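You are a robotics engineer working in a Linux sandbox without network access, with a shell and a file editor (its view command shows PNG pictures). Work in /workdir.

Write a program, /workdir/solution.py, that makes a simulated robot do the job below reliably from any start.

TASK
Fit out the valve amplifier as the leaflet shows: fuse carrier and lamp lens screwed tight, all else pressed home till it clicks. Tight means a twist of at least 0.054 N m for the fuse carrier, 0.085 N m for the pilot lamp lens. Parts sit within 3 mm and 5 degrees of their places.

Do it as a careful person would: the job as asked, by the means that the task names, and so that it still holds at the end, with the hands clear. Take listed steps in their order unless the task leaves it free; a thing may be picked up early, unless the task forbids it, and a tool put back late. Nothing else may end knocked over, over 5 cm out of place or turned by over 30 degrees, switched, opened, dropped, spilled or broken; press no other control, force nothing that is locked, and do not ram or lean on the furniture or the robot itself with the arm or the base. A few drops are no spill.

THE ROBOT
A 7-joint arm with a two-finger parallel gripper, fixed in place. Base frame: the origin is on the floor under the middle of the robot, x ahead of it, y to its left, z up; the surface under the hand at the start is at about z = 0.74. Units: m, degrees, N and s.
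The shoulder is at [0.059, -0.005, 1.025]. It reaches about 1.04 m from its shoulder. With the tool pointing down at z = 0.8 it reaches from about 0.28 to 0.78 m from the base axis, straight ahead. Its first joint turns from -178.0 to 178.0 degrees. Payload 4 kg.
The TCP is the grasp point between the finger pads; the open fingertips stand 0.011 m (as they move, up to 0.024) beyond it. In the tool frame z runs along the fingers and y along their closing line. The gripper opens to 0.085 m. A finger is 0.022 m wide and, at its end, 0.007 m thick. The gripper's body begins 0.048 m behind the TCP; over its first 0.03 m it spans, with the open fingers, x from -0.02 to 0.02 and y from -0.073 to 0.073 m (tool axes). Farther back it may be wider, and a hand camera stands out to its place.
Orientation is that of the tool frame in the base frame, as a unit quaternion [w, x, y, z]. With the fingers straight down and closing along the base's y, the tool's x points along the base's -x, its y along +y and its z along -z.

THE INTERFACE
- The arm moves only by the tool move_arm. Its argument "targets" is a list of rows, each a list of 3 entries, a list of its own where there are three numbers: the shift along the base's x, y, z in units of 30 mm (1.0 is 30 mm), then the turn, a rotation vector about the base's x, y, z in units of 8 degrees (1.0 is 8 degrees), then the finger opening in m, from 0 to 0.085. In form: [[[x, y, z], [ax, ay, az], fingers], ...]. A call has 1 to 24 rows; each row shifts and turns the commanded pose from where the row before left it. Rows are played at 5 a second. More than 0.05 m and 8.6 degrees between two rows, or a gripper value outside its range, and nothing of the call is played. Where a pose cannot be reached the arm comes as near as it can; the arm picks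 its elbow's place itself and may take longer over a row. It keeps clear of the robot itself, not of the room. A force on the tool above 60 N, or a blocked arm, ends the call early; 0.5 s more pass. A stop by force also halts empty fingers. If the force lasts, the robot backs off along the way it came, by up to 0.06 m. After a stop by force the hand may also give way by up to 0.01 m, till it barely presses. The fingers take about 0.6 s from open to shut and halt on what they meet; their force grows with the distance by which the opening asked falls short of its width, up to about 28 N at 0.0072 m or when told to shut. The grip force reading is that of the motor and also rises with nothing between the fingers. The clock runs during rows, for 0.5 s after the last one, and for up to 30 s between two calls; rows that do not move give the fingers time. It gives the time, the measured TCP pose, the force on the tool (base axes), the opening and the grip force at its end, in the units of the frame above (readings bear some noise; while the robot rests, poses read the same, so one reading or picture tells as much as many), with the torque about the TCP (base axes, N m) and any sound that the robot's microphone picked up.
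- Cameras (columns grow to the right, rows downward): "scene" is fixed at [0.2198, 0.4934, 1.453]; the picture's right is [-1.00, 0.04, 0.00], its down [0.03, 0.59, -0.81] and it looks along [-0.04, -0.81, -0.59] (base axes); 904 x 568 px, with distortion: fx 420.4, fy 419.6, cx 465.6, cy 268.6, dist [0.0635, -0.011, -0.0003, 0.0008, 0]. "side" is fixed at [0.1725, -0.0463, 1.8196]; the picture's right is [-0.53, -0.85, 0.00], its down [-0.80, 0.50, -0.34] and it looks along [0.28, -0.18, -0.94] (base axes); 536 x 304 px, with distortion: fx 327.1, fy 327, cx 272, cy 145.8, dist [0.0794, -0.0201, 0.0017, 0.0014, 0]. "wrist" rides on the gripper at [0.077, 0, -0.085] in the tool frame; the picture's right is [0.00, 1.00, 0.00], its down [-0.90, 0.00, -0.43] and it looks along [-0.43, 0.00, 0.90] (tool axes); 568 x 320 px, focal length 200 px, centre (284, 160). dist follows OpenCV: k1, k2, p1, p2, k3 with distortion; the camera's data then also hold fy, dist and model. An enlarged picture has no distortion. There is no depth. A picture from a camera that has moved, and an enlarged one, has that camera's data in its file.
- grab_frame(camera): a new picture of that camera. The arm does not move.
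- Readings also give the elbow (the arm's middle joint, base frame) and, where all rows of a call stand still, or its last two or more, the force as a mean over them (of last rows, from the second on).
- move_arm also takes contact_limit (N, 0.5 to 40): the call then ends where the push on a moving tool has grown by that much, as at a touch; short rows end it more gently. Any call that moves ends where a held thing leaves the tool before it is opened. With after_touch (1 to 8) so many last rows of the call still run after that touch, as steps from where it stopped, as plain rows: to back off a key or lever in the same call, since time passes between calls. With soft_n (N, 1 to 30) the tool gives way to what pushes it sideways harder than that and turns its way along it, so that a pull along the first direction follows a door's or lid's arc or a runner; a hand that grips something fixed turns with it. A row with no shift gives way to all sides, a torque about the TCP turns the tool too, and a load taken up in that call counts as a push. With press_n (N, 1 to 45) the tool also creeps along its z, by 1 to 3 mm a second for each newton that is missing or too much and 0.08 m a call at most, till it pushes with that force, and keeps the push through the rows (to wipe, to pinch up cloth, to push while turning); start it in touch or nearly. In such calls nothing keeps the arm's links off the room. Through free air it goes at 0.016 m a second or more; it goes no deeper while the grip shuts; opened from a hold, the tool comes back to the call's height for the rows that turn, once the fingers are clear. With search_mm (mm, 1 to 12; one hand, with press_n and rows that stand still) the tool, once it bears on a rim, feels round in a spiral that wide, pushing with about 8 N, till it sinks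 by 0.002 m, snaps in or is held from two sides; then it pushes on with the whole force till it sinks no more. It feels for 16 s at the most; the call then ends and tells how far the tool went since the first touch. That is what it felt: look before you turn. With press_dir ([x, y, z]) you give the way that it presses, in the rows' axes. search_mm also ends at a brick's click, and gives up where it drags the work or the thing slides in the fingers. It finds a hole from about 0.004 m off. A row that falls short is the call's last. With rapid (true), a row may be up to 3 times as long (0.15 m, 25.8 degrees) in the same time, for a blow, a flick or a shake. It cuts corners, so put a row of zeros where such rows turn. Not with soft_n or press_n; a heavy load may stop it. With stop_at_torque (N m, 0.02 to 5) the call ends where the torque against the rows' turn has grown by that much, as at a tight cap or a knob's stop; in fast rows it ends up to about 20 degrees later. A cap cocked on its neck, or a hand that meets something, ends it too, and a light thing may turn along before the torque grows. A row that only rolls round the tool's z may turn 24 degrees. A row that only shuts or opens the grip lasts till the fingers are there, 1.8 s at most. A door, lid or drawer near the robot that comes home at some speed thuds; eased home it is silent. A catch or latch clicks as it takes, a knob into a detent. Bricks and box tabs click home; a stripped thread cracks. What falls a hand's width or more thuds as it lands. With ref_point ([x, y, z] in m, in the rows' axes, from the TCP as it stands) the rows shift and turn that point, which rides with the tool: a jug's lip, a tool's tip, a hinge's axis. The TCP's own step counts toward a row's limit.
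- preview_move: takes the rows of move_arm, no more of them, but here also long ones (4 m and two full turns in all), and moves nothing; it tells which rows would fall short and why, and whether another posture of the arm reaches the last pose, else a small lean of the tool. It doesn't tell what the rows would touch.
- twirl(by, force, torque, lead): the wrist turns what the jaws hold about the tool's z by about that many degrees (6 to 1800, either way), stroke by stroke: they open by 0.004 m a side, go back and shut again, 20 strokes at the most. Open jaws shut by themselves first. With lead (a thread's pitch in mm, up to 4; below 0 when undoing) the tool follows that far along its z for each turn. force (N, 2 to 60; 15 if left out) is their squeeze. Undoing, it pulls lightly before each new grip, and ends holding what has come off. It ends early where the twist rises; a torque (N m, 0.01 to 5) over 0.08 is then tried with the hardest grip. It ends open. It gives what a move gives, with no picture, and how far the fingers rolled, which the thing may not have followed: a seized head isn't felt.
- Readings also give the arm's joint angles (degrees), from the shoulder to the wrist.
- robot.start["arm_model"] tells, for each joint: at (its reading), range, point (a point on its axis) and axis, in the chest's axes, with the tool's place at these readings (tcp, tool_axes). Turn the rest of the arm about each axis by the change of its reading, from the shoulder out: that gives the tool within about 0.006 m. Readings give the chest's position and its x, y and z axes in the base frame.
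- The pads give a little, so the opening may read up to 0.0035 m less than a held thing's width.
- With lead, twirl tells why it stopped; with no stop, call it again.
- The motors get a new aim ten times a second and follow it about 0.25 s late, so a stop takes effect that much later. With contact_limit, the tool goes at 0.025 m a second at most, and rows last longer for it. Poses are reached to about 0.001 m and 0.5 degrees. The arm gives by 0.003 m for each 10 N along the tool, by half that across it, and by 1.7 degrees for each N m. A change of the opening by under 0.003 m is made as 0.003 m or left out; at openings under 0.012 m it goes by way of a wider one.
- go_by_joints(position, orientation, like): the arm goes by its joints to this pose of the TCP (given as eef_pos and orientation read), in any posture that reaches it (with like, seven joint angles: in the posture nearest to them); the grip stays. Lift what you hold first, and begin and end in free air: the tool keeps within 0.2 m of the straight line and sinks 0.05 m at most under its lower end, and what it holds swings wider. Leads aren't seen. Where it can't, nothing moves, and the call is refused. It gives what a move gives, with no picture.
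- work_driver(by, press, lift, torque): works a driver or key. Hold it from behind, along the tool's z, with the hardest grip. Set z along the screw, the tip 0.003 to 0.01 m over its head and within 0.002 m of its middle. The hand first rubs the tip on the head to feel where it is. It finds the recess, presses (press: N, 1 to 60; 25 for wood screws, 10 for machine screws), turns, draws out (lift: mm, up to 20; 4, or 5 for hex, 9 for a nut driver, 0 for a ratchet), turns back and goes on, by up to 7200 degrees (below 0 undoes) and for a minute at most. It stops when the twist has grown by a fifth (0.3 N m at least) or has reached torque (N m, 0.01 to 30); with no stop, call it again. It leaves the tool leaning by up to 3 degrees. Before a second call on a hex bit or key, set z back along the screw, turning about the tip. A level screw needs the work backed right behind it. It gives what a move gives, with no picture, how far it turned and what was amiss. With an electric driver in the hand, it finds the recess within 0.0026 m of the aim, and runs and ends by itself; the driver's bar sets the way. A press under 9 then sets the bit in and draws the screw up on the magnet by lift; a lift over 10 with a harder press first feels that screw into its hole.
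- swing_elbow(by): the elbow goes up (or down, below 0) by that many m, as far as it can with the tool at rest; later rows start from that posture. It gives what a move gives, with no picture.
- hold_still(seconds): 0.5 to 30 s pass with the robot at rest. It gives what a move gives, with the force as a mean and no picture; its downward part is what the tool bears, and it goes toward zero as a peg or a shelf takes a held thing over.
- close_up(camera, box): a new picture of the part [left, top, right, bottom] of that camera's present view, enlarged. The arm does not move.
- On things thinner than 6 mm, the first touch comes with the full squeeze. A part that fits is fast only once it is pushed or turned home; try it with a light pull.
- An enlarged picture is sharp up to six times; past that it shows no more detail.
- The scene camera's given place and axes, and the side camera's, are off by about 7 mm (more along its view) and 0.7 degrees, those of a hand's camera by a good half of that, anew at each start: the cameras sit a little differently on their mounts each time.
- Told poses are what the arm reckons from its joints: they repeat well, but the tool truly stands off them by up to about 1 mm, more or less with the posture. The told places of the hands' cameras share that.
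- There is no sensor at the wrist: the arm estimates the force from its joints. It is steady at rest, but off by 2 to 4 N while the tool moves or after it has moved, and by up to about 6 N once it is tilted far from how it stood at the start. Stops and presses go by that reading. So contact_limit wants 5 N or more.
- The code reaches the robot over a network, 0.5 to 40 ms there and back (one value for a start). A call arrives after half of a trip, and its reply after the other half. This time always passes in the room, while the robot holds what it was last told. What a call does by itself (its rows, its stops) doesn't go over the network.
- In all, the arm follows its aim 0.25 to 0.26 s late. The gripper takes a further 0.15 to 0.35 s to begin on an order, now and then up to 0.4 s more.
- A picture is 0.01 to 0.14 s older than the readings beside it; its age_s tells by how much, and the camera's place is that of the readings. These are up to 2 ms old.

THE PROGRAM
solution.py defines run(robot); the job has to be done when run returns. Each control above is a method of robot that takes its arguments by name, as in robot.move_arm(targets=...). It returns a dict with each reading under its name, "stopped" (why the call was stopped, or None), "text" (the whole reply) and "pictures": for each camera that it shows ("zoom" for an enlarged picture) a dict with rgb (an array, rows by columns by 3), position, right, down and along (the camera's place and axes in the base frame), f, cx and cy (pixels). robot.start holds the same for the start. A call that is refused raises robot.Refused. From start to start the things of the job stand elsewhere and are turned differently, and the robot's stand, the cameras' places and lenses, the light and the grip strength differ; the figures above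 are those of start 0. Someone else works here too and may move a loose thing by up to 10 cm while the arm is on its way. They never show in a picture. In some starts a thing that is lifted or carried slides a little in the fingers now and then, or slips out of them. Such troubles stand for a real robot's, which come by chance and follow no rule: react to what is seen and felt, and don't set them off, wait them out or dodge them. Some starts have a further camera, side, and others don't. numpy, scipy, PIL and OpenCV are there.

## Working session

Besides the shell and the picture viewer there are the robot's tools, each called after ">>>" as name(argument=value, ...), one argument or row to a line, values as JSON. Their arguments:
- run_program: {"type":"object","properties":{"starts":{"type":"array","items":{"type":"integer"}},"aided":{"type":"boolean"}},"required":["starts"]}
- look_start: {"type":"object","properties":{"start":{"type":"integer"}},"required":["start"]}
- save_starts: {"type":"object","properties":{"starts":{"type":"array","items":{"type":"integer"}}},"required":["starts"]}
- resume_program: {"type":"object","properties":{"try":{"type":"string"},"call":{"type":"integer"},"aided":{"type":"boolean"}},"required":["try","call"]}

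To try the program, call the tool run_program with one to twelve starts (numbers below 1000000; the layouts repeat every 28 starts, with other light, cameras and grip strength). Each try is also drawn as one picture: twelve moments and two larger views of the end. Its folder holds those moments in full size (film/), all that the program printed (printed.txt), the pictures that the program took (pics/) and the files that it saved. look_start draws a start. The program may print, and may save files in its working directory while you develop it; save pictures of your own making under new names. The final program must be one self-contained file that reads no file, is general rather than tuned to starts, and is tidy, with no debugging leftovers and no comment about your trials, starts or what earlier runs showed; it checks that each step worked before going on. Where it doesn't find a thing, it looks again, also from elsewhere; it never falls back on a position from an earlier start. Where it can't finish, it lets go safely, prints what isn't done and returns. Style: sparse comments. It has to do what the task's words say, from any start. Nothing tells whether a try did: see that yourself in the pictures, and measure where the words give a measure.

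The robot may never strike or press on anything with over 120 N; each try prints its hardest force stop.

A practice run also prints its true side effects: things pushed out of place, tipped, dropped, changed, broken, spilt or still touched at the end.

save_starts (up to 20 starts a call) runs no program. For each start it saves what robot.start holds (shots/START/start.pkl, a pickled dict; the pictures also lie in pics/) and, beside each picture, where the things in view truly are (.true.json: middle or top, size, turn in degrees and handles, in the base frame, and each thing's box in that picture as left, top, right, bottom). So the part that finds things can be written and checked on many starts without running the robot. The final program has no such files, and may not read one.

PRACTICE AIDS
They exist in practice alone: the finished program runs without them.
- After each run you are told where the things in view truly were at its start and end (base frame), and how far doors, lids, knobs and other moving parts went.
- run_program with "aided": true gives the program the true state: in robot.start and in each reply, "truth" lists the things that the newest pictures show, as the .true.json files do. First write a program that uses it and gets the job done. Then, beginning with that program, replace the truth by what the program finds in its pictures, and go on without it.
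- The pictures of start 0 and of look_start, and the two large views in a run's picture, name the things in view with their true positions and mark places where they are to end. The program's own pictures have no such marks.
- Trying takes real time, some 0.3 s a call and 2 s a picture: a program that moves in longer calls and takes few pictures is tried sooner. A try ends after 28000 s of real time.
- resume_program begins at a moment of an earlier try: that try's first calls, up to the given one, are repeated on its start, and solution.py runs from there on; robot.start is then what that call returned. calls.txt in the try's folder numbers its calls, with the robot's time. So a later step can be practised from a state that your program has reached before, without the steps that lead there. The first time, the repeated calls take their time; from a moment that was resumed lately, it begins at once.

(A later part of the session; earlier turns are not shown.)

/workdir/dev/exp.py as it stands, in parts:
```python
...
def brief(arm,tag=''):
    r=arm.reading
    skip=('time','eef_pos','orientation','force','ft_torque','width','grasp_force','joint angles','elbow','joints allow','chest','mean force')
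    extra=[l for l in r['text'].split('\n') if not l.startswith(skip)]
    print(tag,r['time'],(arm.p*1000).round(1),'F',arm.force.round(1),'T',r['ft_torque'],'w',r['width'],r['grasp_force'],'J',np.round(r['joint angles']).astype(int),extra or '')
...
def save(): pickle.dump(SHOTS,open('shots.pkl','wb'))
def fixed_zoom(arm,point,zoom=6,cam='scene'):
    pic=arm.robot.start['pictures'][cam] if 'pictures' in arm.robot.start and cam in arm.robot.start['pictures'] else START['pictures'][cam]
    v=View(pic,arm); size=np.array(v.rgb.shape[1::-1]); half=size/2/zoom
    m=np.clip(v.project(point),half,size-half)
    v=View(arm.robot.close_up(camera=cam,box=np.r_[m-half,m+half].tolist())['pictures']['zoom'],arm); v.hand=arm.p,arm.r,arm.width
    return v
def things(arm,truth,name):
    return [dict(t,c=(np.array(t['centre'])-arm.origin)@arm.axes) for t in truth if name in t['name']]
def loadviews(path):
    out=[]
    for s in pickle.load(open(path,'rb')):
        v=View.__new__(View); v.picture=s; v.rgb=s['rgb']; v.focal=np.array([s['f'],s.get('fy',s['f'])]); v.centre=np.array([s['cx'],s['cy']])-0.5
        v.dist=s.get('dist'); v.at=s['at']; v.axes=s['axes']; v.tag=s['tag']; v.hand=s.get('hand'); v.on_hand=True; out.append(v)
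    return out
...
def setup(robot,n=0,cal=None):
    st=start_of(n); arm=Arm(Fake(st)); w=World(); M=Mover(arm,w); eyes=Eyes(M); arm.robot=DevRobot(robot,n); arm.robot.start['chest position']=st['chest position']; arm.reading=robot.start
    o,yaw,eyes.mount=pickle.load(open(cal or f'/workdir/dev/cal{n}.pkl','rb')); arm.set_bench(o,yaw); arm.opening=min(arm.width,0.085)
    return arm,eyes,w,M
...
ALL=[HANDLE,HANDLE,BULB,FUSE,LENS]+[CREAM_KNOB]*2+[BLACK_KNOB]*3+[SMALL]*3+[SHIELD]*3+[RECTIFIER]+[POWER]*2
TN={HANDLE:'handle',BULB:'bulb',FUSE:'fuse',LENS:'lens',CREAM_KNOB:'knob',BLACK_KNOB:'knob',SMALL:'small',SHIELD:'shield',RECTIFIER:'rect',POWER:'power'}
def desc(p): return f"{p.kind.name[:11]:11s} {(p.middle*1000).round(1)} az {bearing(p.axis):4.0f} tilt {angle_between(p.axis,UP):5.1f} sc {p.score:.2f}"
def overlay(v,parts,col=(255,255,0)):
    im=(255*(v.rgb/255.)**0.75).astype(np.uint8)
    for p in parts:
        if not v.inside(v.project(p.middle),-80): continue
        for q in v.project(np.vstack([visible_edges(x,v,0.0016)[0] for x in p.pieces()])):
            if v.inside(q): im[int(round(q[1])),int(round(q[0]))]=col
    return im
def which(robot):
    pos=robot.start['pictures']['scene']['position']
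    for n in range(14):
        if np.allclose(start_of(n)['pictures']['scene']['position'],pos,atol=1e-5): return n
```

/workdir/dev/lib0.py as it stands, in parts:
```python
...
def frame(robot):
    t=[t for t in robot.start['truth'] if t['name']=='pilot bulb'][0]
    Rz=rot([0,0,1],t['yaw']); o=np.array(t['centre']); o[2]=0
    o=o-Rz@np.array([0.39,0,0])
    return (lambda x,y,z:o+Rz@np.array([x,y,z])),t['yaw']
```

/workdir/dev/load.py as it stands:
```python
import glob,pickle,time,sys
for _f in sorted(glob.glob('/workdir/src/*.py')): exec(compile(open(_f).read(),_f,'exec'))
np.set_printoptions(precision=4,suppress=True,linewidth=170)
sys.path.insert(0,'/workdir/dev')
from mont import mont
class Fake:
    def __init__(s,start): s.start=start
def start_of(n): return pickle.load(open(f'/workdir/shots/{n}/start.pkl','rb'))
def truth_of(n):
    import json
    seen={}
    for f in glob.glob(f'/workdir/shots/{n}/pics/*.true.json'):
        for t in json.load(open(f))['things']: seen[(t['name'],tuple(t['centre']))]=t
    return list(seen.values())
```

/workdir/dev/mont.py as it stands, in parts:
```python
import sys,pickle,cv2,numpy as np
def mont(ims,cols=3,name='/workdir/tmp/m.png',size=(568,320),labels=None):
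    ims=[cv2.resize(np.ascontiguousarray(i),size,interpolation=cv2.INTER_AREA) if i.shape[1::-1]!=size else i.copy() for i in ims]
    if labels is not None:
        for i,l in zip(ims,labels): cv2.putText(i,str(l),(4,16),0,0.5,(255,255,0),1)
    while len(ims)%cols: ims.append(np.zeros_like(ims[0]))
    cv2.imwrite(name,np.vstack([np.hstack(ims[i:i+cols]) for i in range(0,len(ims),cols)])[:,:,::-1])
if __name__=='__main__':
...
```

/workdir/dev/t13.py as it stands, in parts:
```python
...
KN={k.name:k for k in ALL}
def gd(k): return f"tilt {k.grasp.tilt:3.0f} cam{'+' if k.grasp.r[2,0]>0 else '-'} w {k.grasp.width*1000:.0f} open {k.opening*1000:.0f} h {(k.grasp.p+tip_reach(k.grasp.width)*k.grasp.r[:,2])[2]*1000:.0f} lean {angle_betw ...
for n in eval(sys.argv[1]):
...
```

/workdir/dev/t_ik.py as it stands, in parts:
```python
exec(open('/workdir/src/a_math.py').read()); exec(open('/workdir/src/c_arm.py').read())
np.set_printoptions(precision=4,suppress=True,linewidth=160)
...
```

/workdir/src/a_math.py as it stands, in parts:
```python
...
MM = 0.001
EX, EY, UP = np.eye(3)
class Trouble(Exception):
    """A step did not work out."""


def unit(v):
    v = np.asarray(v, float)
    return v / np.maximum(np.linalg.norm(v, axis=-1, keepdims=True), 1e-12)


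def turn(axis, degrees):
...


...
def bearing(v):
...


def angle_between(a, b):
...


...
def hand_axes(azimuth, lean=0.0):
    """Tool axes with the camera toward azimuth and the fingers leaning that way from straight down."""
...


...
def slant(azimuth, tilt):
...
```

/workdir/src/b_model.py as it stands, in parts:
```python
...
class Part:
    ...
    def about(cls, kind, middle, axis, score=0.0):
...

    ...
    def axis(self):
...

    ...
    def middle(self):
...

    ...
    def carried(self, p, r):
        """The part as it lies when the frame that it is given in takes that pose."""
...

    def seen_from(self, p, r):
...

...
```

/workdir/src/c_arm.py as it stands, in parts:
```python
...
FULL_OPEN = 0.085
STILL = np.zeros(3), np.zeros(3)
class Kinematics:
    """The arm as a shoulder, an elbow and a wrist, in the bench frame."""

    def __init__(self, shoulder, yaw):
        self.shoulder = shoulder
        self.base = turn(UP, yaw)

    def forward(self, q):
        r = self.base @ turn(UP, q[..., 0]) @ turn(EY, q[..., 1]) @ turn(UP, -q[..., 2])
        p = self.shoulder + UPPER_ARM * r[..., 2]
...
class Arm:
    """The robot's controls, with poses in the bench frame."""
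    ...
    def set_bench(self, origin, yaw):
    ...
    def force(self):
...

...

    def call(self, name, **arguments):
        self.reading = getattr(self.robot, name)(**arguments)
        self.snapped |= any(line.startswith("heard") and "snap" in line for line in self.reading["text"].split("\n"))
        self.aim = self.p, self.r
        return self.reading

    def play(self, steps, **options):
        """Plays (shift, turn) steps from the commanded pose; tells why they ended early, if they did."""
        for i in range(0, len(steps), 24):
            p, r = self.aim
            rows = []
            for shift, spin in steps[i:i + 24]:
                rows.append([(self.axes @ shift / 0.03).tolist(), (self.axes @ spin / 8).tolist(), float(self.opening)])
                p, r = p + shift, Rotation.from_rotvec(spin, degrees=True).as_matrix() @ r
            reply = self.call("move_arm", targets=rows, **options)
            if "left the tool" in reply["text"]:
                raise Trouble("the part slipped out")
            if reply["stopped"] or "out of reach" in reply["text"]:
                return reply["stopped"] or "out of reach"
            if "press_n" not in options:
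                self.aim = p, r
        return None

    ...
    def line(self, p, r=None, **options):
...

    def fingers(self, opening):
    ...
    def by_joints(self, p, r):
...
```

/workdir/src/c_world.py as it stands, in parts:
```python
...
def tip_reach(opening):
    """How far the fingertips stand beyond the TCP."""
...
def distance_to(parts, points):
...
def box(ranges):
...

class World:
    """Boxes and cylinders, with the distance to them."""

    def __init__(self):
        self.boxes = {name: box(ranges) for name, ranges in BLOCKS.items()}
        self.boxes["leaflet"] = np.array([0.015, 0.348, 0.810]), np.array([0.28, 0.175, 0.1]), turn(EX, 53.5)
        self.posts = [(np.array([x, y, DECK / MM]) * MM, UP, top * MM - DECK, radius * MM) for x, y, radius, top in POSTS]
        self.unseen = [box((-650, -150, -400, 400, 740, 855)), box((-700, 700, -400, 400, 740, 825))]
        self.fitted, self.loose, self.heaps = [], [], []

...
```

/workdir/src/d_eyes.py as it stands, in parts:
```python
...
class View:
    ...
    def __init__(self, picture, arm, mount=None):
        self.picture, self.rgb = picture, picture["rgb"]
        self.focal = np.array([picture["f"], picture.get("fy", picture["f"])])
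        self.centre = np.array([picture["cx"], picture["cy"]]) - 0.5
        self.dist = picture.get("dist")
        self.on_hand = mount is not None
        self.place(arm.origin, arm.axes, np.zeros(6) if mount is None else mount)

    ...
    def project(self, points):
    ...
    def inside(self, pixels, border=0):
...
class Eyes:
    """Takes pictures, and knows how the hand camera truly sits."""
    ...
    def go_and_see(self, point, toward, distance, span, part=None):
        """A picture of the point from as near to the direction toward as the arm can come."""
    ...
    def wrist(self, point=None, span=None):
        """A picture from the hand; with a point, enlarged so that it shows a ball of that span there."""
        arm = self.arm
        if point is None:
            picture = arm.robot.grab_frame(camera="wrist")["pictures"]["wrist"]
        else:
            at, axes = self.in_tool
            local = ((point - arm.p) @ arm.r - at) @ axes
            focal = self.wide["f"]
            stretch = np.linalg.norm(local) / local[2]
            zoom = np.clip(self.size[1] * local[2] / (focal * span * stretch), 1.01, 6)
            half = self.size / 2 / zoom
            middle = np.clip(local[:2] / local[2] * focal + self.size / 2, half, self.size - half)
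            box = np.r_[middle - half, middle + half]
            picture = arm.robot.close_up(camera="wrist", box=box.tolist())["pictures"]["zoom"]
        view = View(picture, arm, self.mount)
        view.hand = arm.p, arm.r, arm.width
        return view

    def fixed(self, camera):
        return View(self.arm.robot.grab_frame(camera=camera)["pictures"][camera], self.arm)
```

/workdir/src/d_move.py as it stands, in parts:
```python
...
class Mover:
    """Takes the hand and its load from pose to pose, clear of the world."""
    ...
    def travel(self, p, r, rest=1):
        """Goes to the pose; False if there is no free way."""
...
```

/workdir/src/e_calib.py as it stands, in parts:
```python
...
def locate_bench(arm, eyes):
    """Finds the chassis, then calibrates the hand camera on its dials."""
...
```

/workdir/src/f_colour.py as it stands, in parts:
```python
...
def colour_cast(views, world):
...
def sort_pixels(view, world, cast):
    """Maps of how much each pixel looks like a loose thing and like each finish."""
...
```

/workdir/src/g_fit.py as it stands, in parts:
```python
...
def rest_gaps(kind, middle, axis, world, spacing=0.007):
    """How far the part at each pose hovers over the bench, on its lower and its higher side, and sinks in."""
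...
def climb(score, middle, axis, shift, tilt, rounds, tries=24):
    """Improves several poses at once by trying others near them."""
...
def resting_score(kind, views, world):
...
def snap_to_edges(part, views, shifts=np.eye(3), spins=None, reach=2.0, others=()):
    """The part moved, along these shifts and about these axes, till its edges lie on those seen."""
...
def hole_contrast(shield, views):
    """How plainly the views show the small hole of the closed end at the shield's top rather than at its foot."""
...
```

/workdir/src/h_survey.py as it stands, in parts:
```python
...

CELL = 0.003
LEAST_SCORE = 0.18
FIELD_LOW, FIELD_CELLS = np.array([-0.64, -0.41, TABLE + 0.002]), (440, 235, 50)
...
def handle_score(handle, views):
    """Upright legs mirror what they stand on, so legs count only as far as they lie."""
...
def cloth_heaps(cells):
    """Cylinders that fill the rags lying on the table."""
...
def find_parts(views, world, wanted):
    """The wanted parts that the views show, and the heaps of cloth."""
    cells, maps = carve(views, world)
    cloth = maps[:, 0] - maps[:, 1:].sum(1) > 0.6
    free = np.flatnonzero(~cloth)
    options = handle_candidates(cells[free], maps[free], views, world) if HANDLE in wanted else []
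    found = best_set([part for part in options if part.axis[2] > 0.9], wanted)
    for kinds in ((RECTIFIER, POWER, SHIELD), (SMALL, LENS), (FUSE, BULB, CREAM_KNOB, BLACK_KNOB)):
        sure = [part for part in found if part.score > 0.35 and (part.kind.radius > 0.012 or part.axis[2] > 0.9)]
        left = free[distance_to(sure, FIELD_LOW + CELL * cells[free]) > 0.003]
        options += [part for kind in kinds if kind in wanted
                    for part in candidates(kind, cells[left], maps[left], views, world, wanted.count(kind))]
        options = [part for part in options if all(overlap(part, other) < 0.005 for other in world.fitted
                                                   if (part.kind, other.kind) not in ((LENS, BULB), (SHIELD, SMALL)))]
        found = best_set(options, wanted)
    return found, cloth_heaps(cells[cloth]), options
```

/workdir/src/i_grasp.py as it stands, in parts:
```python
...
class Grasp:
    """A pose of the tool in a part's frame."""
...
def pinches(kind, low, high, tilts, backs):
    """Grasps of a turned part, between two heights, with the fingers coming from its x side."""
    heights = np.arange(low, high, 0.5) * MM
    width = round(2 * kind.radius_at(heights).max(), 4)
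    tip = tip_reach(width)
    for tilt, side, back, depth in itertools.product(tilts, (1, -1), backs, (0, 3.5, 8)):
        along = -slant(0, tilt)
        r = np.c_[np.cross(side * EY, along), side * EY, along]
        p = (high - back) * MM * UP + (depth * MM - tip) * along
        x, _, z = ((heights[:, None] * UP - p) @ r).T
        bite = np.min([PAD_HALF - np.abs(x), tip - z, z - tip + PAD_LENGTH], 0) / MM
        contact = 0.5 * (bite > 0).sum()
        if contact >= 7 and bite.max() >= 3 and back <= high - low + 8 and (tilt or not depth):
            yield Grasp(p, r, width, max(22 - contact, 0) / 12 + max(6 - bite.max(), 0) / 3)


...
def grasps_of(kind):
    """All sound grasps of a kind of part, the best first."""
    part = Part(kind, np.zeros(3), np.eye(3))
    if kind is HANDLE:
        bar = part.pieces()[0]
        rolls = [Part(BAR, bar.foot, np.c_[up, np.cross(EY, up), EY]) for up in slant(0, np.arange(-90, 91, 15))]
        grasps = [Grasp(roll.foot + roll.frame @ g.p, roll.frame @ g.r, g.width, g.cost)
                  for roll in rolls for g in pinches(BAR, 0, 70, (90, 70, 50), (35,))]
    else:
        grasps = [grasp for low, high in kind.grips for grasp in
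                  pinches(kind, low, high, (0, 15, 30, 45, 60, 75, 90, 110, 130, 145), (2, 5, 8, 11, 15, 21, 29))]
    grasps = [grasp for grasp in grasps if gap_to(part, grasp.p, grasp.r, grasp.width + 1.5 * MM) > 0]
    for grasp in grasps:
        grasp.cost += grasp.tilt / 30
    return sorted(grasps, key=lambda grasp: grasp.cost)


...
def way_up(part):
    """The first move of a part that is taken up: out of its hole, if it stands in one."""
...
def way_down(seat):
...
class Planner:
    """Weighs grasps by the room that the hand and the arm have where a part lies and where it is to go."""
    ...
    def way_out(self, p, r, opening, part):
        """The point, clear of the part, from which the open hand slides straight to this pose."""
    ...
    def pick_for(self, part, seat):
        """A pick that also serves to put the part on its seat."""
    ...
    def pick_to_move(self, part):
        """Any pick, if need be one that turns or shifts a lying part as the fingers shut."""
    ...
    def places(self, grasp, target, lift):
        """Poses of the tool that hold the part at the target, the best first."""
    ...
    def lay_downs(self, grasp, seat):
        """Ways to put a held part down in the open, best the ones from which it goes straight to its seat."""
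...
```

View /workdir/start0/pics/000_scene.png

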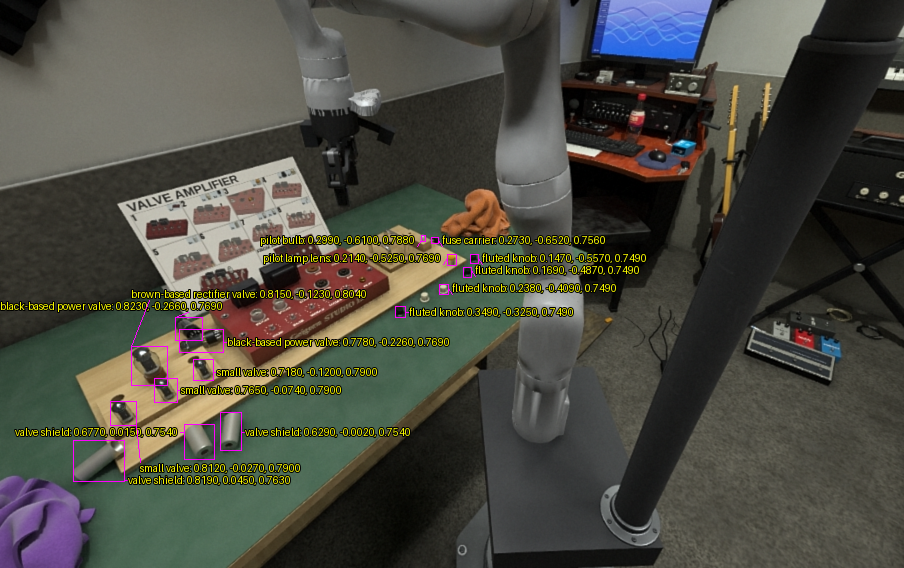

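```bash
cd /workdir; python3 - <<'E'
s=open('src/h_survey.py').read()
s=s.replace('''CELL = 0.003
LEAST''','''SURVEY = ((0.36, 0.03, ((180, 35), (-90, 5), (-70, 45))),  # x, y and the (azimuth, tilt) to look from
          (0.33, -0.19, ((0, 35), (90, 25), (180, 40), (-90, 35))),
          (0.0, -0.21, ((0, 30), (-90, 30), (180, 30))),
          (-0.33, -0.19, ((0, 40), (90, 25), (-90, 35), (180, 35))),
          (-0.40, 0.05, ((-100, 45), (-60, 5), (0, 40))),
          (-0.19, 0.04, ((0, 0), (-90, 30))),
          (0.08, 0.03, ((0, 0),)))
CELL = 0.003
LEAST''')
open('src/h_survey.py','w').write(s)
s=open('src/i_grasp.py').read()
s=s.replace("backs, (0, 3.5, 8)):","backs, (-4, 0, 3.5, 8)):")
s=s.replace("back <= high - low + 8 and (tilt or not depth)","back <= high - low + 8 and (tilt > 10 or not depth)")
s=s.replace("(0, 15, 30, 45, 60, 75, 90, 110, 130, 145)","(0, 4, 15, 30, 45, 60, 75, 90, 110, 130, 145)")
open('src/i_grasp.py','w').write(s)
E
cat > dev/t14.py <<'E'
exec(open('/workdir/dev/t13.py').read().split('for n in eval')[0])
n=6
arm,eyes,W,M=setup(Fake(start_of(n)),n); W.unseen=[]
W.loose=[Part(KN[k],f,a,s) for k,f,a,s in pickle.load(open(f'data/{n}/found.pkl','rb'))]; W.heaps=pickle.load(open(f'data/{n}/heap.pkl','rb'))
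P=Planner(arm,W)
f=[p for p in W.loose if p.kind is FUSE][0]
k=P.pick_to_move(f); print(k and gd(k))
for o in list(W.loose):
    if o is not f and np.linalg.norm(o.middle-f.middle)<0.2:
        W.loose.remove(o); k=P.pick_to_move(f); print(desc(o),k and gd(k)); W.loose.append(o)
print({k.name:len(grasps_of(k)) for k in set(ALL)})
E
python3 dev/t14.py; python3 dev/t13.py "(0,2,12)"; python3 - <<'E'
exec(open('/workdir/dev/exp.py').read())
V=loadviews('/workdir/data/6/shots.pkl')
from PIL import Image
ims=[]
for v in V[:20]:
    uv=v.project(np.array([0.236,0.109,0.762]))
    if v.inside(uv,30):
        x,y=uv.astype(int); c=v.rgb[max(0,y-80):y+80,max(0,x-100):x+100]
        ims.append(cv2.resize(c,(400,320)))
Image.fromarray(np.hstack(ims[:3])).save('/workdir/tmp/a.png')
E
```

```text
None
handle      [250.  20. 792.] az    0 tilt   0.0 sc 0.41 tilt  60 cam- w 18 open 29 h 23 lean  26 cost 5.7
handle      [310.  20. 792.] az    0 tilt   0.0 sc 0.45 None
pilot bulb  [384.9 -14.6 788. ] az  -64 tilt  13.6 sc 0.54 None
black knob  [239.9 -74.1 763.1] az -110 tilt   0.2 sc 0.55 None
{'cream knob': 48, 'pilot bulb': 244, 'rectifier': 360, 'power valve': 598, 'small valve': 364, 'lamp lens': 264, 'handle': 182, 'black knob': 48, 'valve shield': 366, 'fuse carrier': 262}
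== 0 [ 122. -614. 1024.] 19
fuse carrie [430.7  -4.1 756.2] az    3 tilt 112.0 -> MOVE tilt 110 cam+ w 18 open 34 h 40 lean   2 cost 4.4 nudge 0 0 to [-150.  -260.   749.2] az    0 tilt  90.0 4.5 0.7s
valve shiel [-323.5 -189.2  754.2] az   87 tilt  88.3 -> tilt  75 cam+ w 28 open 44 h 45 lean  13 cost 3.2 0.7s
valve shiel [-277.5 -212.1  754. ] az -118 tilt  89.6 -> tilt  30 cam- w 28 open 44 h 29 lean  60 cost 1.9 0.6s
valve shiel [-445.3 -110.3  762.2] az  176 tilt 109.6 -> MOVE tilt 110 cam+ w 28 open 44 h 32 lean  14 cost 3.6 nudge 0 0 to [ 400.  -260.   753.9] az  -30 tilt  90.0 2.1 1.5s
rectifier   [-324.     6.2  804.4] az  -60 tilt   2.8 -> tilt  15 cam+ w 39 open 55 h 56 lean  18 cost 1.5 0.4s
power valve [-225.3   53.   769.3] az  163 tilt  90.7 -> MOVE tilt  90 cam+ w 32 open 48 h 22 lean  15 cost 4.5 nudge 0 0 to [-250.  -300.   755.9] az   60 tilt  90.0 1.4 3.1s
power valve [-230.2  111.8  769.3] az   96 tilt  90.0 -> MOVE tilt 110 cam+ w 29 open 45 h 64 lean  20 cost 4.3 nudge 0 0 to [-250.  -300.   755.9] az   60 tilt  90.0 1.5 2.0s
== 2 [  57. -665. 1024.] 19
fuse carrie [456.6 -60.1 749.4] az -180 tilt  91.8 -> MOVE tilt  90 cam- w 18 open 34 h 32 lean   2 cost 4.7 nudge 0 0 to [ 400.  -300.   749.2] az  -90 tilt  90.0 3.6 0.7s
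valve shiel [-256.8 -229.   753.7] az  -45 tilt  89.7 -> tilt  60 cam- w 28 open 44 h 45 lean  30 cost 3.6 0.5s
valve shiel [-407.9 -219.7  754.3] az  149 tilt  88.7 -> tilt  75 cam+ w 28 open 44 h 28 lean  14 cost 3.7 0.2s
rectifier   [-325.2    5.8  804.4] az  -62 tilt   2.7 -> tilt  15 cam+ w 39 open 55 h 56 lean  18 cost 1.5 0.1s
power valve [-213.4   16.3  769.3] az  -90 tilt  90.4 -> MOVE tilt  75 cam- w 32 open 38 h 9 lean  21 cost 5.2 nudge 0 0 to [ 400.  -300.   755.9] az  -90 tilt  90.0 1.3 2.1s
== 12 [  22. -614. 1025.] 19
fuse carrie [456.   26.2 749. ] az  -30 tilt  90.8 -> MOVE tilt 130 cam+ w 18 open 50 h 42 lean  39 cost 6.1 nudge 0 20 to [ 350.  -300.   749.2] az  -30 tilt  90.0 4.3 1.1s
lamp lens   [ 380.8 -183.9  753. ] az  -96 tilt  98.0 -> tilt  45 cam- w 25 open 41 h 9 lean  53 cost 4.5 0.2s
valve shiel [-215.3 -206.7  754.5] az -144 tilt  88.7 -> tilt  30 cam- w 28 open 44 h 29 lean  59 cost 1.8 0.6s
valve shiel [-338.8 -235.8  753.8] az -165 tilt  89.6 -> tilt  45 cam- w 28 open 44 h 35 lean  45 cost 2.7 0.3s
rectifier   [-509.6   75.5  758.6] az   60 tilt  85.1 -> MOVE tilt  90 cam+ w 39 open 45 h 64 lean  30 cost 6.1 nudge 0 0 to [ 400.  -300.   759.5] az  -90 tilt  90.0 2.2 1.5s
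power valve [-225.1  129.7  769.3] az  -85 tilt  92.7 -> tilt  75 cam- w 29 open 40 h 49 lean  23 cost 3.6 0.8s
```

View /workdir/tmp/a.png

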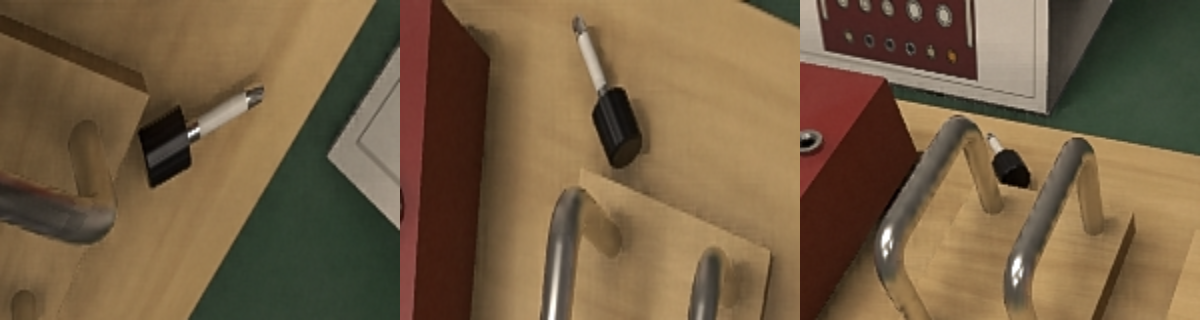

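```bash
cd /workdir; python3 - <<'E'
s=open('src/c_world.py').read()
s=s.replace('''        self.unseen = [box((-650, -150, -400, 400, 740, 855)), box((-700, 700, -400, 400, 740, 825))]
''','''        self.unseen = UNSEEN
''')
s=s.replace('''class World:''','''UNSEEN = [box((-650, -150, -400, 400, 740, 855)), box((-700, 700, -400, 400, 740, 825))]  # where parts may stand


class World:''')
open('src/c_world.py','w').write(s)

s=open('src/c_arm.py').read()
s=s.replace('''    def call(self, name, **arguments):
        self.reading = getattr(self.robot, name)(**arguments)
        self.snapped |= any(line.startswith("heard") and "snap" in line for line in self.reading["text"].split("\\n"))
        self.aim''','''    def ask(self, name, **arguments):
        reply = getattr(self.robot, name)(**arguments)
        self.snapped |= any(line.startswith("heard") and "snap" in line for line in reply["text"].split("\\n"))
        return reply

    def call(self, name, **arguments):
        self.reading = self.ask(name, **arguments)
        self.aim''')
open('src/c_arm.py','w').write(s)

s=open('src/d_eyes.py').read()
s=s.replace('arm.robot.grab_frame(camera="wrist")','arm.ask("grab_frame", camera="wrist")').replace('arm.robot.close_up(camera="wrist",','arm.ask("close_up", camera="wrist",').replace('self.arm.robot.grab_frame(camera=camera)','self.arm.ask("grab_frame", camera=camera)')
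s=s.replace("        self.on_hand = mount is not None\n","")
open('src/d_eyes.py','w').write(s)

s=open('src/h_survey.py').read()
s=s.replace("return found, cloth_heaps(cells[cloth]), options","return found, cloth_heaps(cells[cloth])")
open('src/h_survey.py','w').write(s)
E
grep -n on_hand src/*.py
cat > src/j_scout.py <<'E'
# ---------------------------------------------------------------- keeping track of the parts


class Scout:
    """Finds the loose parts and measures how they lie."""

    def __init__(self, eyes):
        self.eyes, self.arm, self.world = eyes, eyes.arm, eyes.mover.world
        self.cast, self.views, self.surveys = None, [], 0

    def survey(self, wanted):
        """Looks the whole bench over, each time from other sides."""
        world = self.world
        world.unseen = UNSEEN
        swing = (0, 25, -25)[self.surveys % 3]
        self.surveys += 1
        views = [self.eyes.go_and_see(np.array([x, y, 0.76]), slant(azimuth + swing, tilt), 0.33, 0.33)
                 for x, y, sides in SURVEY for azimuth, tilt in sides]
        self.cast = colour_cast(views[::4], world)
        world.loose, world.heaps = find_parts([sort_pixels(view, world, self.cast) for view in views], world, wanted)
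        world.unseen = []

    def look(self, part, toward=None):
        span = max(0.07, 1.25 * np.hypot(part.kind.length, 2 * part.kind.radius))
        if toward is None:
            view = self.eyes.wrist(part.middle, span)
        else:
            view = self.eyes.go_and_see(part.middle, toward, 0.2, span, part)
        return sort_pixels(view, self.world, self.cast)

    def others(self, part):
        return [other for other in self.world.loose + self.world.fitted if other is not part]

    def guesses(self, part, views, axes):
        """The poses near this one that agree best with the colours seen."""
        if part.kind is HANDLE:
            return [replace(part, score=handle_score(part, views))]
        score = resting_score(part.kind, views, self.world)
        poses = climb(score, np.tile(part.middle, (len(axes), 1)), np.array(axes), 0.003, 8, 9)
        return [Part.about(part.kind, *pose) for pose in zip(*poses)]

    def refine(self, part, views, others):
        """Sets a part on the edges seen, and square on the bench if it nearly stands."""
        part = snap_to_edges(part, views, others=others)
        plumb = UP * np.sign(part.axis[2])
        if angle_between(part.axis, plumb) > np.degrees(0.0032 / part.kind.length):
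            return part
        part = part.moved(np.zeros(3), np.cross(part.axis, plumb))
        hover, _, sink = rest_gaps(part.kind, part.middle[None], part.axis[None], self.world)
        part = part.moved((sink - hover).clip(-0.003, 0.003) * UP)
        return snap_to_edges(part, views, (EX, EY), [UP] * (part.kind is HANDLE), others=others)

    def examine(self, part):
        """Measures a loose part from close by."""
        side = bearing(part.axis) if abs(part.axis[2]) < 0.9 else 0
        sides = (side, 45), (side + (90 if abs(side) > 90 else -90), 40), (side + 180, 45)
        views = self.views = [self.look(part, slant(*side)) for side in sides]
        options = []
        for guess in self.guesses(part, views, (part.axis, -part.axis)):
            sharp = self.refine(guess, views, self.others(part))
            merit = guess.score + sharp.score + (0.3 * hole_contrast(sharp, views) if part.kind is SHIELD else 0)
            options.append((merit, guess.score, sharp))
        _, score, best = max(options, key=lambda option: option[0])
        if score < LEAST_SCORE:
            raise Lost(f"a {part.kind.name} is not where it was")
        self.world.loose[self.world.loose.index(part)] = best
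        return best

    def confirm(self, part):
        """Makes sure, from where the hand is, that the part still lies as it was measured."""
        view = self.look(part)
        seen, = self.guesses(part, [view], [part.axis])
        if seen.score < 0.03:
            raise Lost(f"a {part.kind.name} has been moved")

    def in_hand(self, load):
        """How the held part sits in the fingers now."""
        p, r = self.arm.p, self.arm.r
        part = load.carried(p, r)
        view = self.look(part)
        return snap_to_edges(part, [view], r.T[[0, 2]], r.T[[1]], reach=3).seen_from(p, r)


E
python3 - <<'E'
s=open('/workdir/src/a_math.py').read()
s=s.replace('''    """A step did not work out."""
''','''    """A step did not work out."""


class Lost(Trouble):
    """A part is not where it was thought to be."""
''')
open('/workdir/src/a_math.py','w').write(s)
s=open('/workdir/src/c_arm.py').read()
s=s.replace('raise Trouble("the part slipped out")','raise Lost("the part slipped out")')
open('/workdir/src/c_arm.py','w').write(s)
E
cat > src/k_hands.py <<'E'
# ---------------------------------------------------------------- handling a part

TOUCH, MOST_PUSH = 6, 36
DOWN = [0, 0, -1]


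def squared(load):
    """A part in the tool frame, as the shutting fingers centre it."""
    across = load.frame[:, 1] if load.kind is HANDLE else load.axis
    load = load.moved(np.zeros(3), np.cross(across, unit(across * [1, 0, 1])))
    centre = load.at(BAR_HEIGHT) if load.kind is HANDLE else load.middle
    return load.moved(-centre[1] * EY)


def grasp_on(load, width):
    return Grasp(-load.foot @ load.frame, load.frame.T, round(width, 4))


def carrying(load, r, target):
    """The pose nearest to these axes in which the tool holds its load at the target."""
    if load.kind is HANDLE:
        r = min(target.frame @ turn(UP, np.array([0, 180])) @ load.frame.T, key=lambda other: np.abs(other - r).sum())
    else:
        r = Rotation.align_vectors([target.axis], [r @ load.axis])[0].as_matrix() @ r
    return target.foot - r @ load.foot, r


class Hands:
    """Takes parts up, puts them down, presses and screws them."""

    def __init__(self, scout, planner):
        self.scout, self.planner = scout, planner
        self.arm, self.world, self.mover = scout.arm, scout.world, scout.eyes.mover

    @property
    def held(self):
        return self.mover.load.carried(self.arm.p, self.arm.r)

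    def reach(self, part, pick):
        """Brings the open fingers round the part."""
        arm = self.arm
        arm.fingers(pick.opening)
        if not self.mover.travel(pick.start, pick.r, rest=2):
            raise Trouble(f"no way to the {part.kind.name}")
        self.scout.confirm(part)
        arm.line(pick.p, step=0.008, contact_limit=8, rest=0)
        if np.linalg.norm(arm.p - pick.p) > 0.003:
            arm.line(pick.start, step=0.015)
            raise Trouble(f"something is in the way of the {part.kind.name}")

    def take(self, part, pick):
        arm = self.arm
        self.reach(part, pick)
        arm.fingers(0)
        if abs(arm.width - pick.grasp.width) > 0.0035:
            arm.fingers(pick.opening)
            arm.line(pick.start, step=0.015)
            raise Lost(f"the fingers missed the {part.kind.name}")
        self.world.loose.remove(part)
        self.mover.load = squared(pick.settled.seen_from(arm.p, arm.r))
        arm.line(arm.aim[0] + way_up(pick.settled), step=0.008)

    def bring(self, target, lift):
        """Carries the load to over the target; gives the tool's pose at the target."""
        arm, mover = self.arm, self.mover
        for _, p, r in self.planner.places(grasp_on(mover.load, arm.width), target, lift)[:8]:
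            if self.planner.way_out(p, r, arm.width + 2 * SIDE_GAP, target) is not None and mover.travel(p + lift, r):
                self.scout.in_hand(mover.load)
                return p, r
        raise Trouble(f"no way to bring the {target.kind.name} there")

    def let_go(self):
        """Takes the push off, opens and draws back; gives the part as it was left."""
        arm, part = self.arm, self.held
        arm.line(arm.p + 0.5 * MM * UP, arm.r)
        self.mover.load = None
        for spare in (0.014, 0.009, 2 * SIDE_GAP):
            opening = min(arm.width + spare, FULL_OPEN)
            away = self.planner.way_out(arm.p, arm.r, opening, part)
            if away is not None:
                break
        arm.fingers(opening)
        arm.line(arm.p - 0.04 * arm.r[:, 2] if away is None else away, step=0.012)
        return part

    def put_down(self, seat):
        """Lays the load in the open, from where it can be taken to its seat."""
        arm, mover = self.arm, self.mover
        for _, target, p, r in self.planner.lay_downs(grasp_on(mover.load, arm.width), seat)[:8]:
            if mover.travel(p + 0.015 * UP, r):
                arm.line(p - 2 * MM * UP, step=0.004, contact_limit=TOUCH)
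                self.world.loose.append(self.let_go())
                return self.world.loose[-1]
        raise Trouble("no room to put the part down")

    def push(self, floor, most):
        """Pushes down step by step till it clicks, the tool is at that height or the force is that much."""
        arm = self.arm
        bias = arm.force[2] - max(arm.p[2] - arm.aim[0][2], 0) / MM * 1.4
        for _ in range(40):
            if arm.snapped or arm.p[2] < floor or arm.force[2] - bias > most:
                break
            arm.play([(-2 * MM * UP, np.zeros(3)), STILL])

    def insert(self, seat):
        """Sets the load on its seat and presses it home; False if it is in its place but has not clicked."""
        arm, lift = self.arm, way_down(seat)
        p, r = self.bring(seat.home, lift)
        arm.snapped = False
        arm.line(p - MM * UP, r, step=0.005, contact_limit=TOUCH, rest=0)
        rim = p[2] + seat.rim - seat.home.foot[2]
        if arm.p[2] > rim - 0.003 and not seat.home.kind.finishes[0] == "pins":
            arm.play([STILL] * 4, press_n=10, press_dir=DOWN, search_mm=5)
        if not seat.torque:
            self.push(p[2] - 0.003, MOST_PUSH)
        return arm.snapped

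    def screw(self, seat):
        arm = self.arm
        for _ in range(6):
            reply = arm.call("twirl", by=720, force=25, torque=seat.torque, lead=1.0)
            if "rose to the torque" in reply["text"]:
                return True
        return False


E
cat > src/l_main.py <<'E'
# ---------------------------------------------------------------- the job

ATTEMPTS = 6


class Fitter:
    def __init__(self, robot):
        self.arm, self.world = Arm(robot), World()
        self.mover = Mover(self.arm, self.world)
        self.eyes = Eyes(self.mover)
        self.scout, self.planner = Scout(self.eyes), Planner(self.arm, self.world)
        self.hands = Hands(self.scout, self.planner)
        self.open_seats = list(SEATS)
        self.stale = True

    def parts_for(self, seat):
        for _ in range(3):
            parts = [part for part in self.world.loose if part.kind is seat.home.kind]
            if parts and not self.stale:
                return parts
            self.scout.survey([seat.home.kind for seat in self.open_seats])
            self.stale = False
        raise Trouble("no such part is to be seen")

    def move_out(self, part):
        """Lays a part in the open."""
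        pick = self.planner.pick_to_move(part)
        if pick is None:
            return None
        self.hands.take(part, pick)
        return self.hands.put_down(next(seat for seat in self.open_seats if seat.home.kind is part.kind))

    def clear_way(self, part):
        """Moves a neighbour that keeps the hand from the part."""
        loose = self.world.loose
        for other in sorted(loose, key=lambda other: distance_to([other], part.middle))[1:5]:
            loose.remove(other)
            helps = self.planner.pick_to_move(part)
            loose.append(other)
            if helps and self.move_out(self.scout.examine(other)):
                return
        raise Trouble(f"the {part.kind.name} is out of the hand's reach")

    def fetch(self, seat):
        """Gets a part for the seat into the hand, held so that it can go on."""
        picks = {part: self.planner.pick_for(part, seat) for part in self.parts_for(seat)}
        part = min(picks, key=lambda part: picks[part].cost if picks[part] else np.inf)
        for _ in range(4):
            part = self.scout.examine(part)
            pick = self.planner.pick_for(part, seat)
            if pick:
                return self.hands.take(part, pick)
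            moved = self.move_out(part)
            if moved:
                part = moved
            else:
                self.clear_way(part)
        raise Trouble(f"no grasp suits the {part.kind.name}")

    def tighten(self, seat):
        hands, arm = self.hands, self.arm
        if grasp_on(self.mover.load, arm.width).tilt > 6:
            part = hands.let_go()
            part = replace(seat.home, foot=np.r_[seat.home.foot[:2], part.foot[2]])
            self.world.loose.append(part)
            pick = self.planner.pick(part, lambda grasps: np.where([grasp.tilt < 6 for grasp in grasps], 0, np.inf))
            hands.reach(part, pick)
            self.world.loose.remove(part)
            arm.fingers(0)
            self.mover.load = squared(part.seen_from(arm.p, arm.r))
        hands.push(arm.p[2] - 0.004, 5)
        if not hands.screw(seat):
            raise Trouble("it does not get tight")

    def fit(self, seat):
        self.fetch(seat)
        clicked = self.hands.insert(seat)
        if seat.torque:
            self.tighten(seat)
        elif not clicked:
            raise Trouble("it did not click home")
        self.hands.let_go()
        self.world.fitted.append(seat.home)
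        self.open_seats.remove(seat)

    def recover(self, seat):
        arm = self.arm
        if self.mover.load is not None and arm.width > 0.005:
            arm.line(arm.p + way_down(seat), step=0.01)
            self.hands.put_down(seat)
        self.mover.load = None

    def work(self):
        locate_bench(self.arm, self.eyes)
        for seat in SEATS:
            self.attend(seat)

    def attend(self, seat):
        for _ in range(ATTEMPTS):
            try:
                self.recover(seat)
                return self.fit(seat)
            except Trouble as trouble:
                print(f"{seat.home.kind.name}, {seat.label}: {trouble}")
                self.stale |= isinstance(trouble, Lost)


def run(robot):
    fitter = Fitter(robot)
    fitter.work()
    for seat in fitter.open_seats:
        print(f"not done: {seat.home.kind.name}, {seat.label}")
E
cat runs/014_start10/calls.txt | head -5; python3 -c "
import json,glob
f=glob.glob('/workdir/shots/0/pics/*.true.json')[0]; d=json.load(open(f)); print(list(d)); print(d['things'][0]); print(d['things'][-1])"
```

```text
1 5.9 s go_by_joints
2 10.6 s move_arm
3 11.6 s hold_still
4 11.6 s close_up
5 13.8 s move_arm
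['time_s', 'things']
{'name': 'valve shield', 'centre': [0.677, 0.015, 0.754], 'size': [0.028, 0.028, 0.06], 'yaw': 132.0, 'tilt': 90, 'foot_top_z': [0.74, 0.768], 'box': [366, 192, 380, 203]}
{'name': 'fluted knob', 'centre': [0.238, -0.409, 0.749], 'size': [0.024, 0.023, 0.019], 'yaw': -51.0, 'tilt': 0, 'foot_top_z': [0.74, 0.759], 'box': [182, 12, 197, 27]}
```

```bash
cd /workdir; cat > dev/main.py <<'E'
exec(open('/workdir/dev/exp.py').read())
import json,os,traceback,builtins
from PIL import Image
CFG=json.load(open('/workdir/dev/cfg.json'))
LOG=open('log.txt','w'); T0=time.time()
KN={k.name:k for k in ALL}
def log(*a): builtins.print(*a,file=LOG,flush=True)
def print(*a): builtins.print(*a); log('PRINT',*a)
class Spy:
    def __init__(s,robot): s.robot=robot; s.start=robot.start; s.n=0; s.truth=[]; s.F=None; s.Refused=robot.Refused; s.t=0
    def __getattr__(s,k):
        f=getattr(s.robot,k)
        def g(**a):
            r=f(**a); s.n+=1; s.t=r.get('time',s.t)
            if r.get('pictures'): s.truth=r.get('truth',[])
            skip=('time','eef_pos','orientation','force','ft_torque','width','grasp_force','joint angles','elbow','joints allow','chest','mean force')
            extra=[l for l in r['text'].split('\n') if not l.startswith(skip)]
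            if s.F and 'eef_pos' in r and k not in('close_up','grab_frame'):
                A=s.F.arm; p=(np.array(r['eef_pos'])-A.origin)@A.axes*1000
                log(f"    c{s.n} t{s.t:.0f} {k} {len(a.get('targets',[])) or ''} {({x:y for x,y in a.items() if x not in('targets','press_dir','like','position','orientation')}) or ''} p {p.round(1)} F {(np.array(r.get('mean force',r['force']))@A.axes).round(1)} w {r['width']*1000:.1f} J {np.round(r['joint angles']).astype(int).tolist()}",extra or '')
            elif any('heard' in l for l in extra): log('    c',s.n,k,extra)
            return r
        return g
def true_of(part):
    A=SPY.F.arm; T=[t for t in things(A,SPY.truth,TN[part.kind])]
    return min(T,key=lambda t:np.linalg.norm(t['c']-part.middle),default=None)
def vs(part,r=None):
    t=true_of(part)
    if t is None: return 'no truth'
    e=(part.middle-t['c'])*1000
    return f"err {(e if r is None else e@r).round(1)} tilt {angle_between(part.axis,UP):.1f}/{t['tilt']}"
NP=[0]
def pic(name,views,parts):
    NP[0]+=1
    if CFG.get('pics',1): Image.fromarray(np.hstack([overlay(v,parts) for v in views])).save(f'{NP[0]:03d}_{name}.jpg',quality=90)
    return NP[0]
def dump(name,views,**k):
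    if CFG.get('dump',1): pickle.dump(dict(k,cast=SPY.F.scout.cast,views=[dict({a:b for a,b in v.picture.items()},at=v.at,axes=v.axes,hand=v.hand,tag='') for v in views]),open(f'{NP[0]:03d}_{name}.pkl','wb'))
def ser(p): return (p.kind.name,p.foot,p.frame,p.score)
def des(t): return Part(KN[t[0]],*t[1:])
def gd(k): return f"tilt {k.grasp.tilt:3.0f} cam{'+' if k.grasp.r[2,0]>0 else '-'} w {k.grasp.width*1000:.0f} open {k.opening*1000:.0f} h {(k.grasp.p+tip_reach(k.grasp.width)*k.grasp.r[:,2])[2]*1000:.0f} lean {angle_between(k.r[:,2],-UP):3.0f} cost {k.cost:.1f}"
def hook(cls,name):
    def deco(g):
        f=getattr(cls,name); setattr(cls,name,lambda s,*a,**k:g(f,s,*a,**k))
    return deco
exec(open('/workdir/dev/hooks.py').read())
_locate=locate_bench
def locate_bench(arm,eyes):
    F=SPY.F; n=None
    if CFG.get('resume'):
        S=pickle.load(open(CFG['resume'],'rb')); eyes.mount=S['mount']; arm.reading=SPY.robot.start; arm.aim=arm.p,arm.r; arm.set_bench(*S['bench']); arm.opening=S['opening']
        W=F.world; W.loose=[des(t) for t in S['loose']]; W.heaps=S['heaps']; W.unseen=[]; F.scout.cast=S['cast']; F.stale=S['stale']; SPY.n=S['n']
        W.fitted=[s.home for i,s in enumerate(SEATS) if i not in S['open']]; F.open_seats=[SEATS[i] for i in S['open']]
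        CFG['seats']=[i for i in CFG.get('seats') or range(19) if i>=S['seat']]
        return
    if CFG.get('cached'):
        n=which(SPY)
        if n is not None and os.path.exists(f'/workdir/data/{n}/found.pkl'):
            o,yaw,eyes.mount=pickle.load(open(f'/workdir/dev/cal{n}.pkl','rb')); arm.set_bench(o,yaw)
            W=F.world; W.loose=[des(t) for t in pickle.load(open(f'/workdir/data/{n}/found.pkl','rb'))]; W.heaps=pickle.load(open(f'/workdir/data/{n}/heap.pkl','rb')); W.unseen=[]
            F.scout.cast=colour_cast(loadviews(f'/workdir/data/{n}/shots.pkl')[:20:4],W); F.stale=False
            arm.by_joints(np.array([0,-0.2,1.0]),hand_axes(90,0)); return
    _locate(arm,eyes); log('bench',arm.origin,arm.yaw,eyes.mount,'shoulder',arm.kin.shoulder)
@hook(Fitter,'__init__')
def _(f,s,robot): f(s,robot); SPY.F=s
@hook(Fitter,'attend')
def _(f,s,seat):
    i=SEATS.index(seat)
    if CFG.get('seats') and i not in CFG['seats']: return
    W=s.world; pickle.dump(dict(first=SPY.start,mount=s.eyes.mount,bench=(s.arm.origin,s.arm.yaw),opening=s.arm.opening,loose=[ser(p) for p in W.loose],heaps=W.heaps,cast=s.scout.cast,stale=s.stale,n=SPY.n,seat=i,open=[SEATS.index(x) for x in s.open_seats]),open(f'state{i}.pkl','wb'))
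    log(f'== seat {i} {seat.home.kind.name} {seat.label} call {SPY.n} sim {SPY.t:.0f} real {time.time()-T0:.0f}')
    return f(s,seat)
_run=run
def run(robot):
    global SPY
    SPY=Spy(robot)
    if CFG.get('resume'): SPY.start=pickle.load(open(CFG['resume'],'rb'))['first']
    try:
        if CFG.get('seats'):
            F=Fitter(SPY); F.work()
        else: _run(SPY)
    except Exception:
        log(traceback.format_exc()); builtins.print(traceback.format_exc()[-600:])
    log(f'END sim {SPY.t:.0f} real {time.time()-T0:.0f} calls {SPY.n}')
E
cat > dev/hooks.py <<'E'
@hook(Scout,'survey')
def _(f,s,wanted):
    log('  survey'); seen=[]; g=s.eyes.go_and_see
    def spy(*a,**k): v=g(*a,**k); seen.append(v); return v
    s.eyes.go_and_see=spy
    try: f(s,wanted)
    finally: del s.eyes.go_and_see
    NP[0]+=1; dump('survey',seen,fitted=[ser(p) for p in s.world.fitted],wanted=[k.name for k in wanted])
    log(f'  survey #{NP[0]} found {len(s.world.loose)}/{len(wanted)}'); [log('      ',desc(p)) for p in s.world.loose]
@hook(Scout,'examine')
def _(f,s,part):
    try: b=f(s,part)
    except Trouble:
        k=pic('lost',s.views,[part]); dump('examine',s.views,part=ser(part),others=[ser(p) for p in s.others(part)]); log(f'  examine #{k} LOST',desc(part),vs(part)); raise
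    k=pic('examine',s.views,[b]); t=true_of(b); dump('examine',s.views,part=ser(part),others=[ser(p) for p in s.others(b)],truth=t)
    log(f'  examine #{k}',desc(b),vs(b),'moved',((b.middle-part.middle)*1000).round(1),round(angle_between(b.axis,part.axis))); return b
@hook(Scout,'look')
def _(f,s,*a,**k): s.last=f(s,*a,**k); return s.last
@hook(Scout,'confirm')
def _(f,s,part):
    try: return f(s,part)
    finally:
        g,=s.guesses(part,[s.last],[part.axis]); e=snap_to_edges(part,[s.last],(EX,EY),[],others=s.others(part))
        k=pic('confirm',[s.last],[part]); dump('confirm',[s.last],part=ser(part),others=[ser(p) for p in s.others(part)],truth=true_of(part))
        log(f'  confirm #{k} region {g.score:.2f} off {((g.middle-part.middle)*1000).round(1)} edge {e.score:.2f} off {((e.middle-part.middle)*1000).round(1)}',vs(part))
@hook(Scout,'in_hand')
def _(f,s,load):
    b=f(s,load); A=s.arm; w0,w1=load.carried(A.p,A.r),b.carried(A.p,A.r)
    k=pic('held',[s.last],[w1]); dump('held',[s.last],part=ser(w0),truth=true_of(w0))
    log(f'  held #{k} edge {b.score:.2f} foot shift {((w1.foot-w0.foot)*1000).round(1)} turn {angle_between(b.axis,load.axis):.1f} | before',vs(w0),'| after',vs(w1)); return b
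@hook(Hands,'take')
def _(f,s,part,pick): log('  take',gd(pick),'at',(pick.p*1000).round(1)); return f(s,part,pick)
@hook(Hands,'bring')
def _(f,s,*a):
    p,r=f(s,*a); log('  bring to',(p*1000).round(1),'lean',round(angle_between(r[:,2],-UP)),'az',round(bearing(r[:,0]))); return p,r
@hook(Hands,'put_down')
def _(f,s,*a): log('  put_down'); b=f(s,*a); log('  put at',desc(b)); return b
@hook(Fitter,'fit')
def _(f,s,seat):
    f(s,seat)
    v=s.scout.look(seat.home); k=pic('done',[v],[seat.home]); dump('done',[v],part=ser(seat.home),truth=true_of(seat.home)); log(f'  done #{k}',vs(seat.home))
E
echo "exec(open('/workdir/dev/main.py').read())" > solution.py
echo '{"cached":1}' > dev/cfg.json; python3 -c "exec(open('/workdir/dev/load.py').read())"
```

```text
(no output)
```

>>> run_program(
  starts=[10],
  aided=true,
)

```text
start 10: the program ran to its end; ended at 4007 s after 2040 calls; force stops 0; side effects: power valve on the floor; picture: runs/015_start10/film.png
truly, at the start (base frame, m): valve shield middle [0.636, -0.108, 0.784], turned -135.0 degrees; small valve middle [0.776, -0.062, 0.79], turned -135.0 degrees; valve shield middle [0.656, 0.05, 0.754], turned -155.0 degrees; small valve middle [0.73, -0.109, 0.79], turned -135.0 degrees; fluted knob middle [0.207, -0.421, 0.749], turned 48.0 degrees; valve shield middle [0.581, -0.075, 0.754], turned 6.0 degrees; black-based power valve middle [0.678, -0.226, 0.791], turned 147.0 degrees; black-based power valve middle [0.744, -0.262, 0.769], turned -73.0 degrees; small valve middle [0.683, -0.156, 0.79], turned -135.0 degrees; brown-based rectifier valve middle [0.779, -0.158, 0.804], turned -135.0 degrees; fuse carrier middle [0.306, -0.688, 0.778], turned -135.0 degrees; pilot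 bulb middle [0.264, -0.646, 0.788], turned -135.0 degrees; fluted knob middle [0.088, -0.525, 0.749], turned 33.0 degrees; pilot lamp lens middle [0.122, -0.598, 0.755], turned -87.0 degrees; fluted knob middle [0.239, -0.45, 0.749], turned -159.0 degrees; fluted knob middle [0.164, -0.505, 0.749], turned 111.0 degrees
truly, at the end (base frame, m): valve shield middle [0.622, -0.292, 0.834], turned -154.0 degrees; small valve middle [0.549, -0.366, 0.833], turned -165.0 degrees; valve shield middle [0.585, -0.329, 0.834], turned -140.0 degrees; small valve middle [0.585, -0.329, 0.833], turned -155.0 degrees; fluted knob middle [0.509, -0.32, 0.816], turned 91.0 degrees; valve shield middle [0.548, -0.366, 0.834], turned 165.0 degrees; black-based power valve middle [0.359, 0.102, 0.016], turned 108.0 degrees; black-based power valve middle [0.509, -0.411, 0.838], turned -133.0 degrees; small valve middle [0.622, -0.292, 0.833], turned -141.0 degrees; brown-based rectifier valve middle [0.548, -0.478, 0.846], turned -169.0 degrees; fuse carrier middle [0.507, -0.517, 0.804], turned -99.0 degrees; pilot bulb middle [0.264, -0.646, 0.788], turned -135.0 degrees; fluted knob middle [0.543, -0.286, 0.816], turned 92.0 degrees; pilot lamp lens middle [0.408, -0.421, 0.819], turned -15.0 degrees; fluted knob middle [0.476, -0.354, 0.816], turned -161.0 degrees; fluted knob middle [0.577, -0.252, 0.816], turned 154.0 degrees
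pilot bulb, PILOT: a pilot bulb has been moved
pilot bulb, PILOT: a pilot bulb has been moved
pilot bulb, PILOT: a pilot bulb has been moved
pilot bulb, PILOT: a pilot bulb has been moved
pilot bulb, PILOT: a pilot bulb has been moved
pilot bulb, PILOT: a pilot bulb has been moved
cream knob, dial 5: a cream knob has been moved
rectifier, 5Y3: a rectifier has been moved
rectifier, 5Y3: a rectifier has been moved
rectifier, 5Y3: a rectifier has been moved
power valve, left 6V6: it did not click home
power valve, left 6V6: a power valve is not where it was
power valve, right 6V6: no such part is to be seen
power valve, right 6V6: no such part is to be seen
power valve, right 6V6: no such part is to be seen
power valve, right 6V6: no such part is to be seen
power valve, right 6V6: no such part is to be seen
power valve, right 6V6: no such part is to be seen
not done: pilot bulb, PILOT
not done: power valve, right 6V6
```

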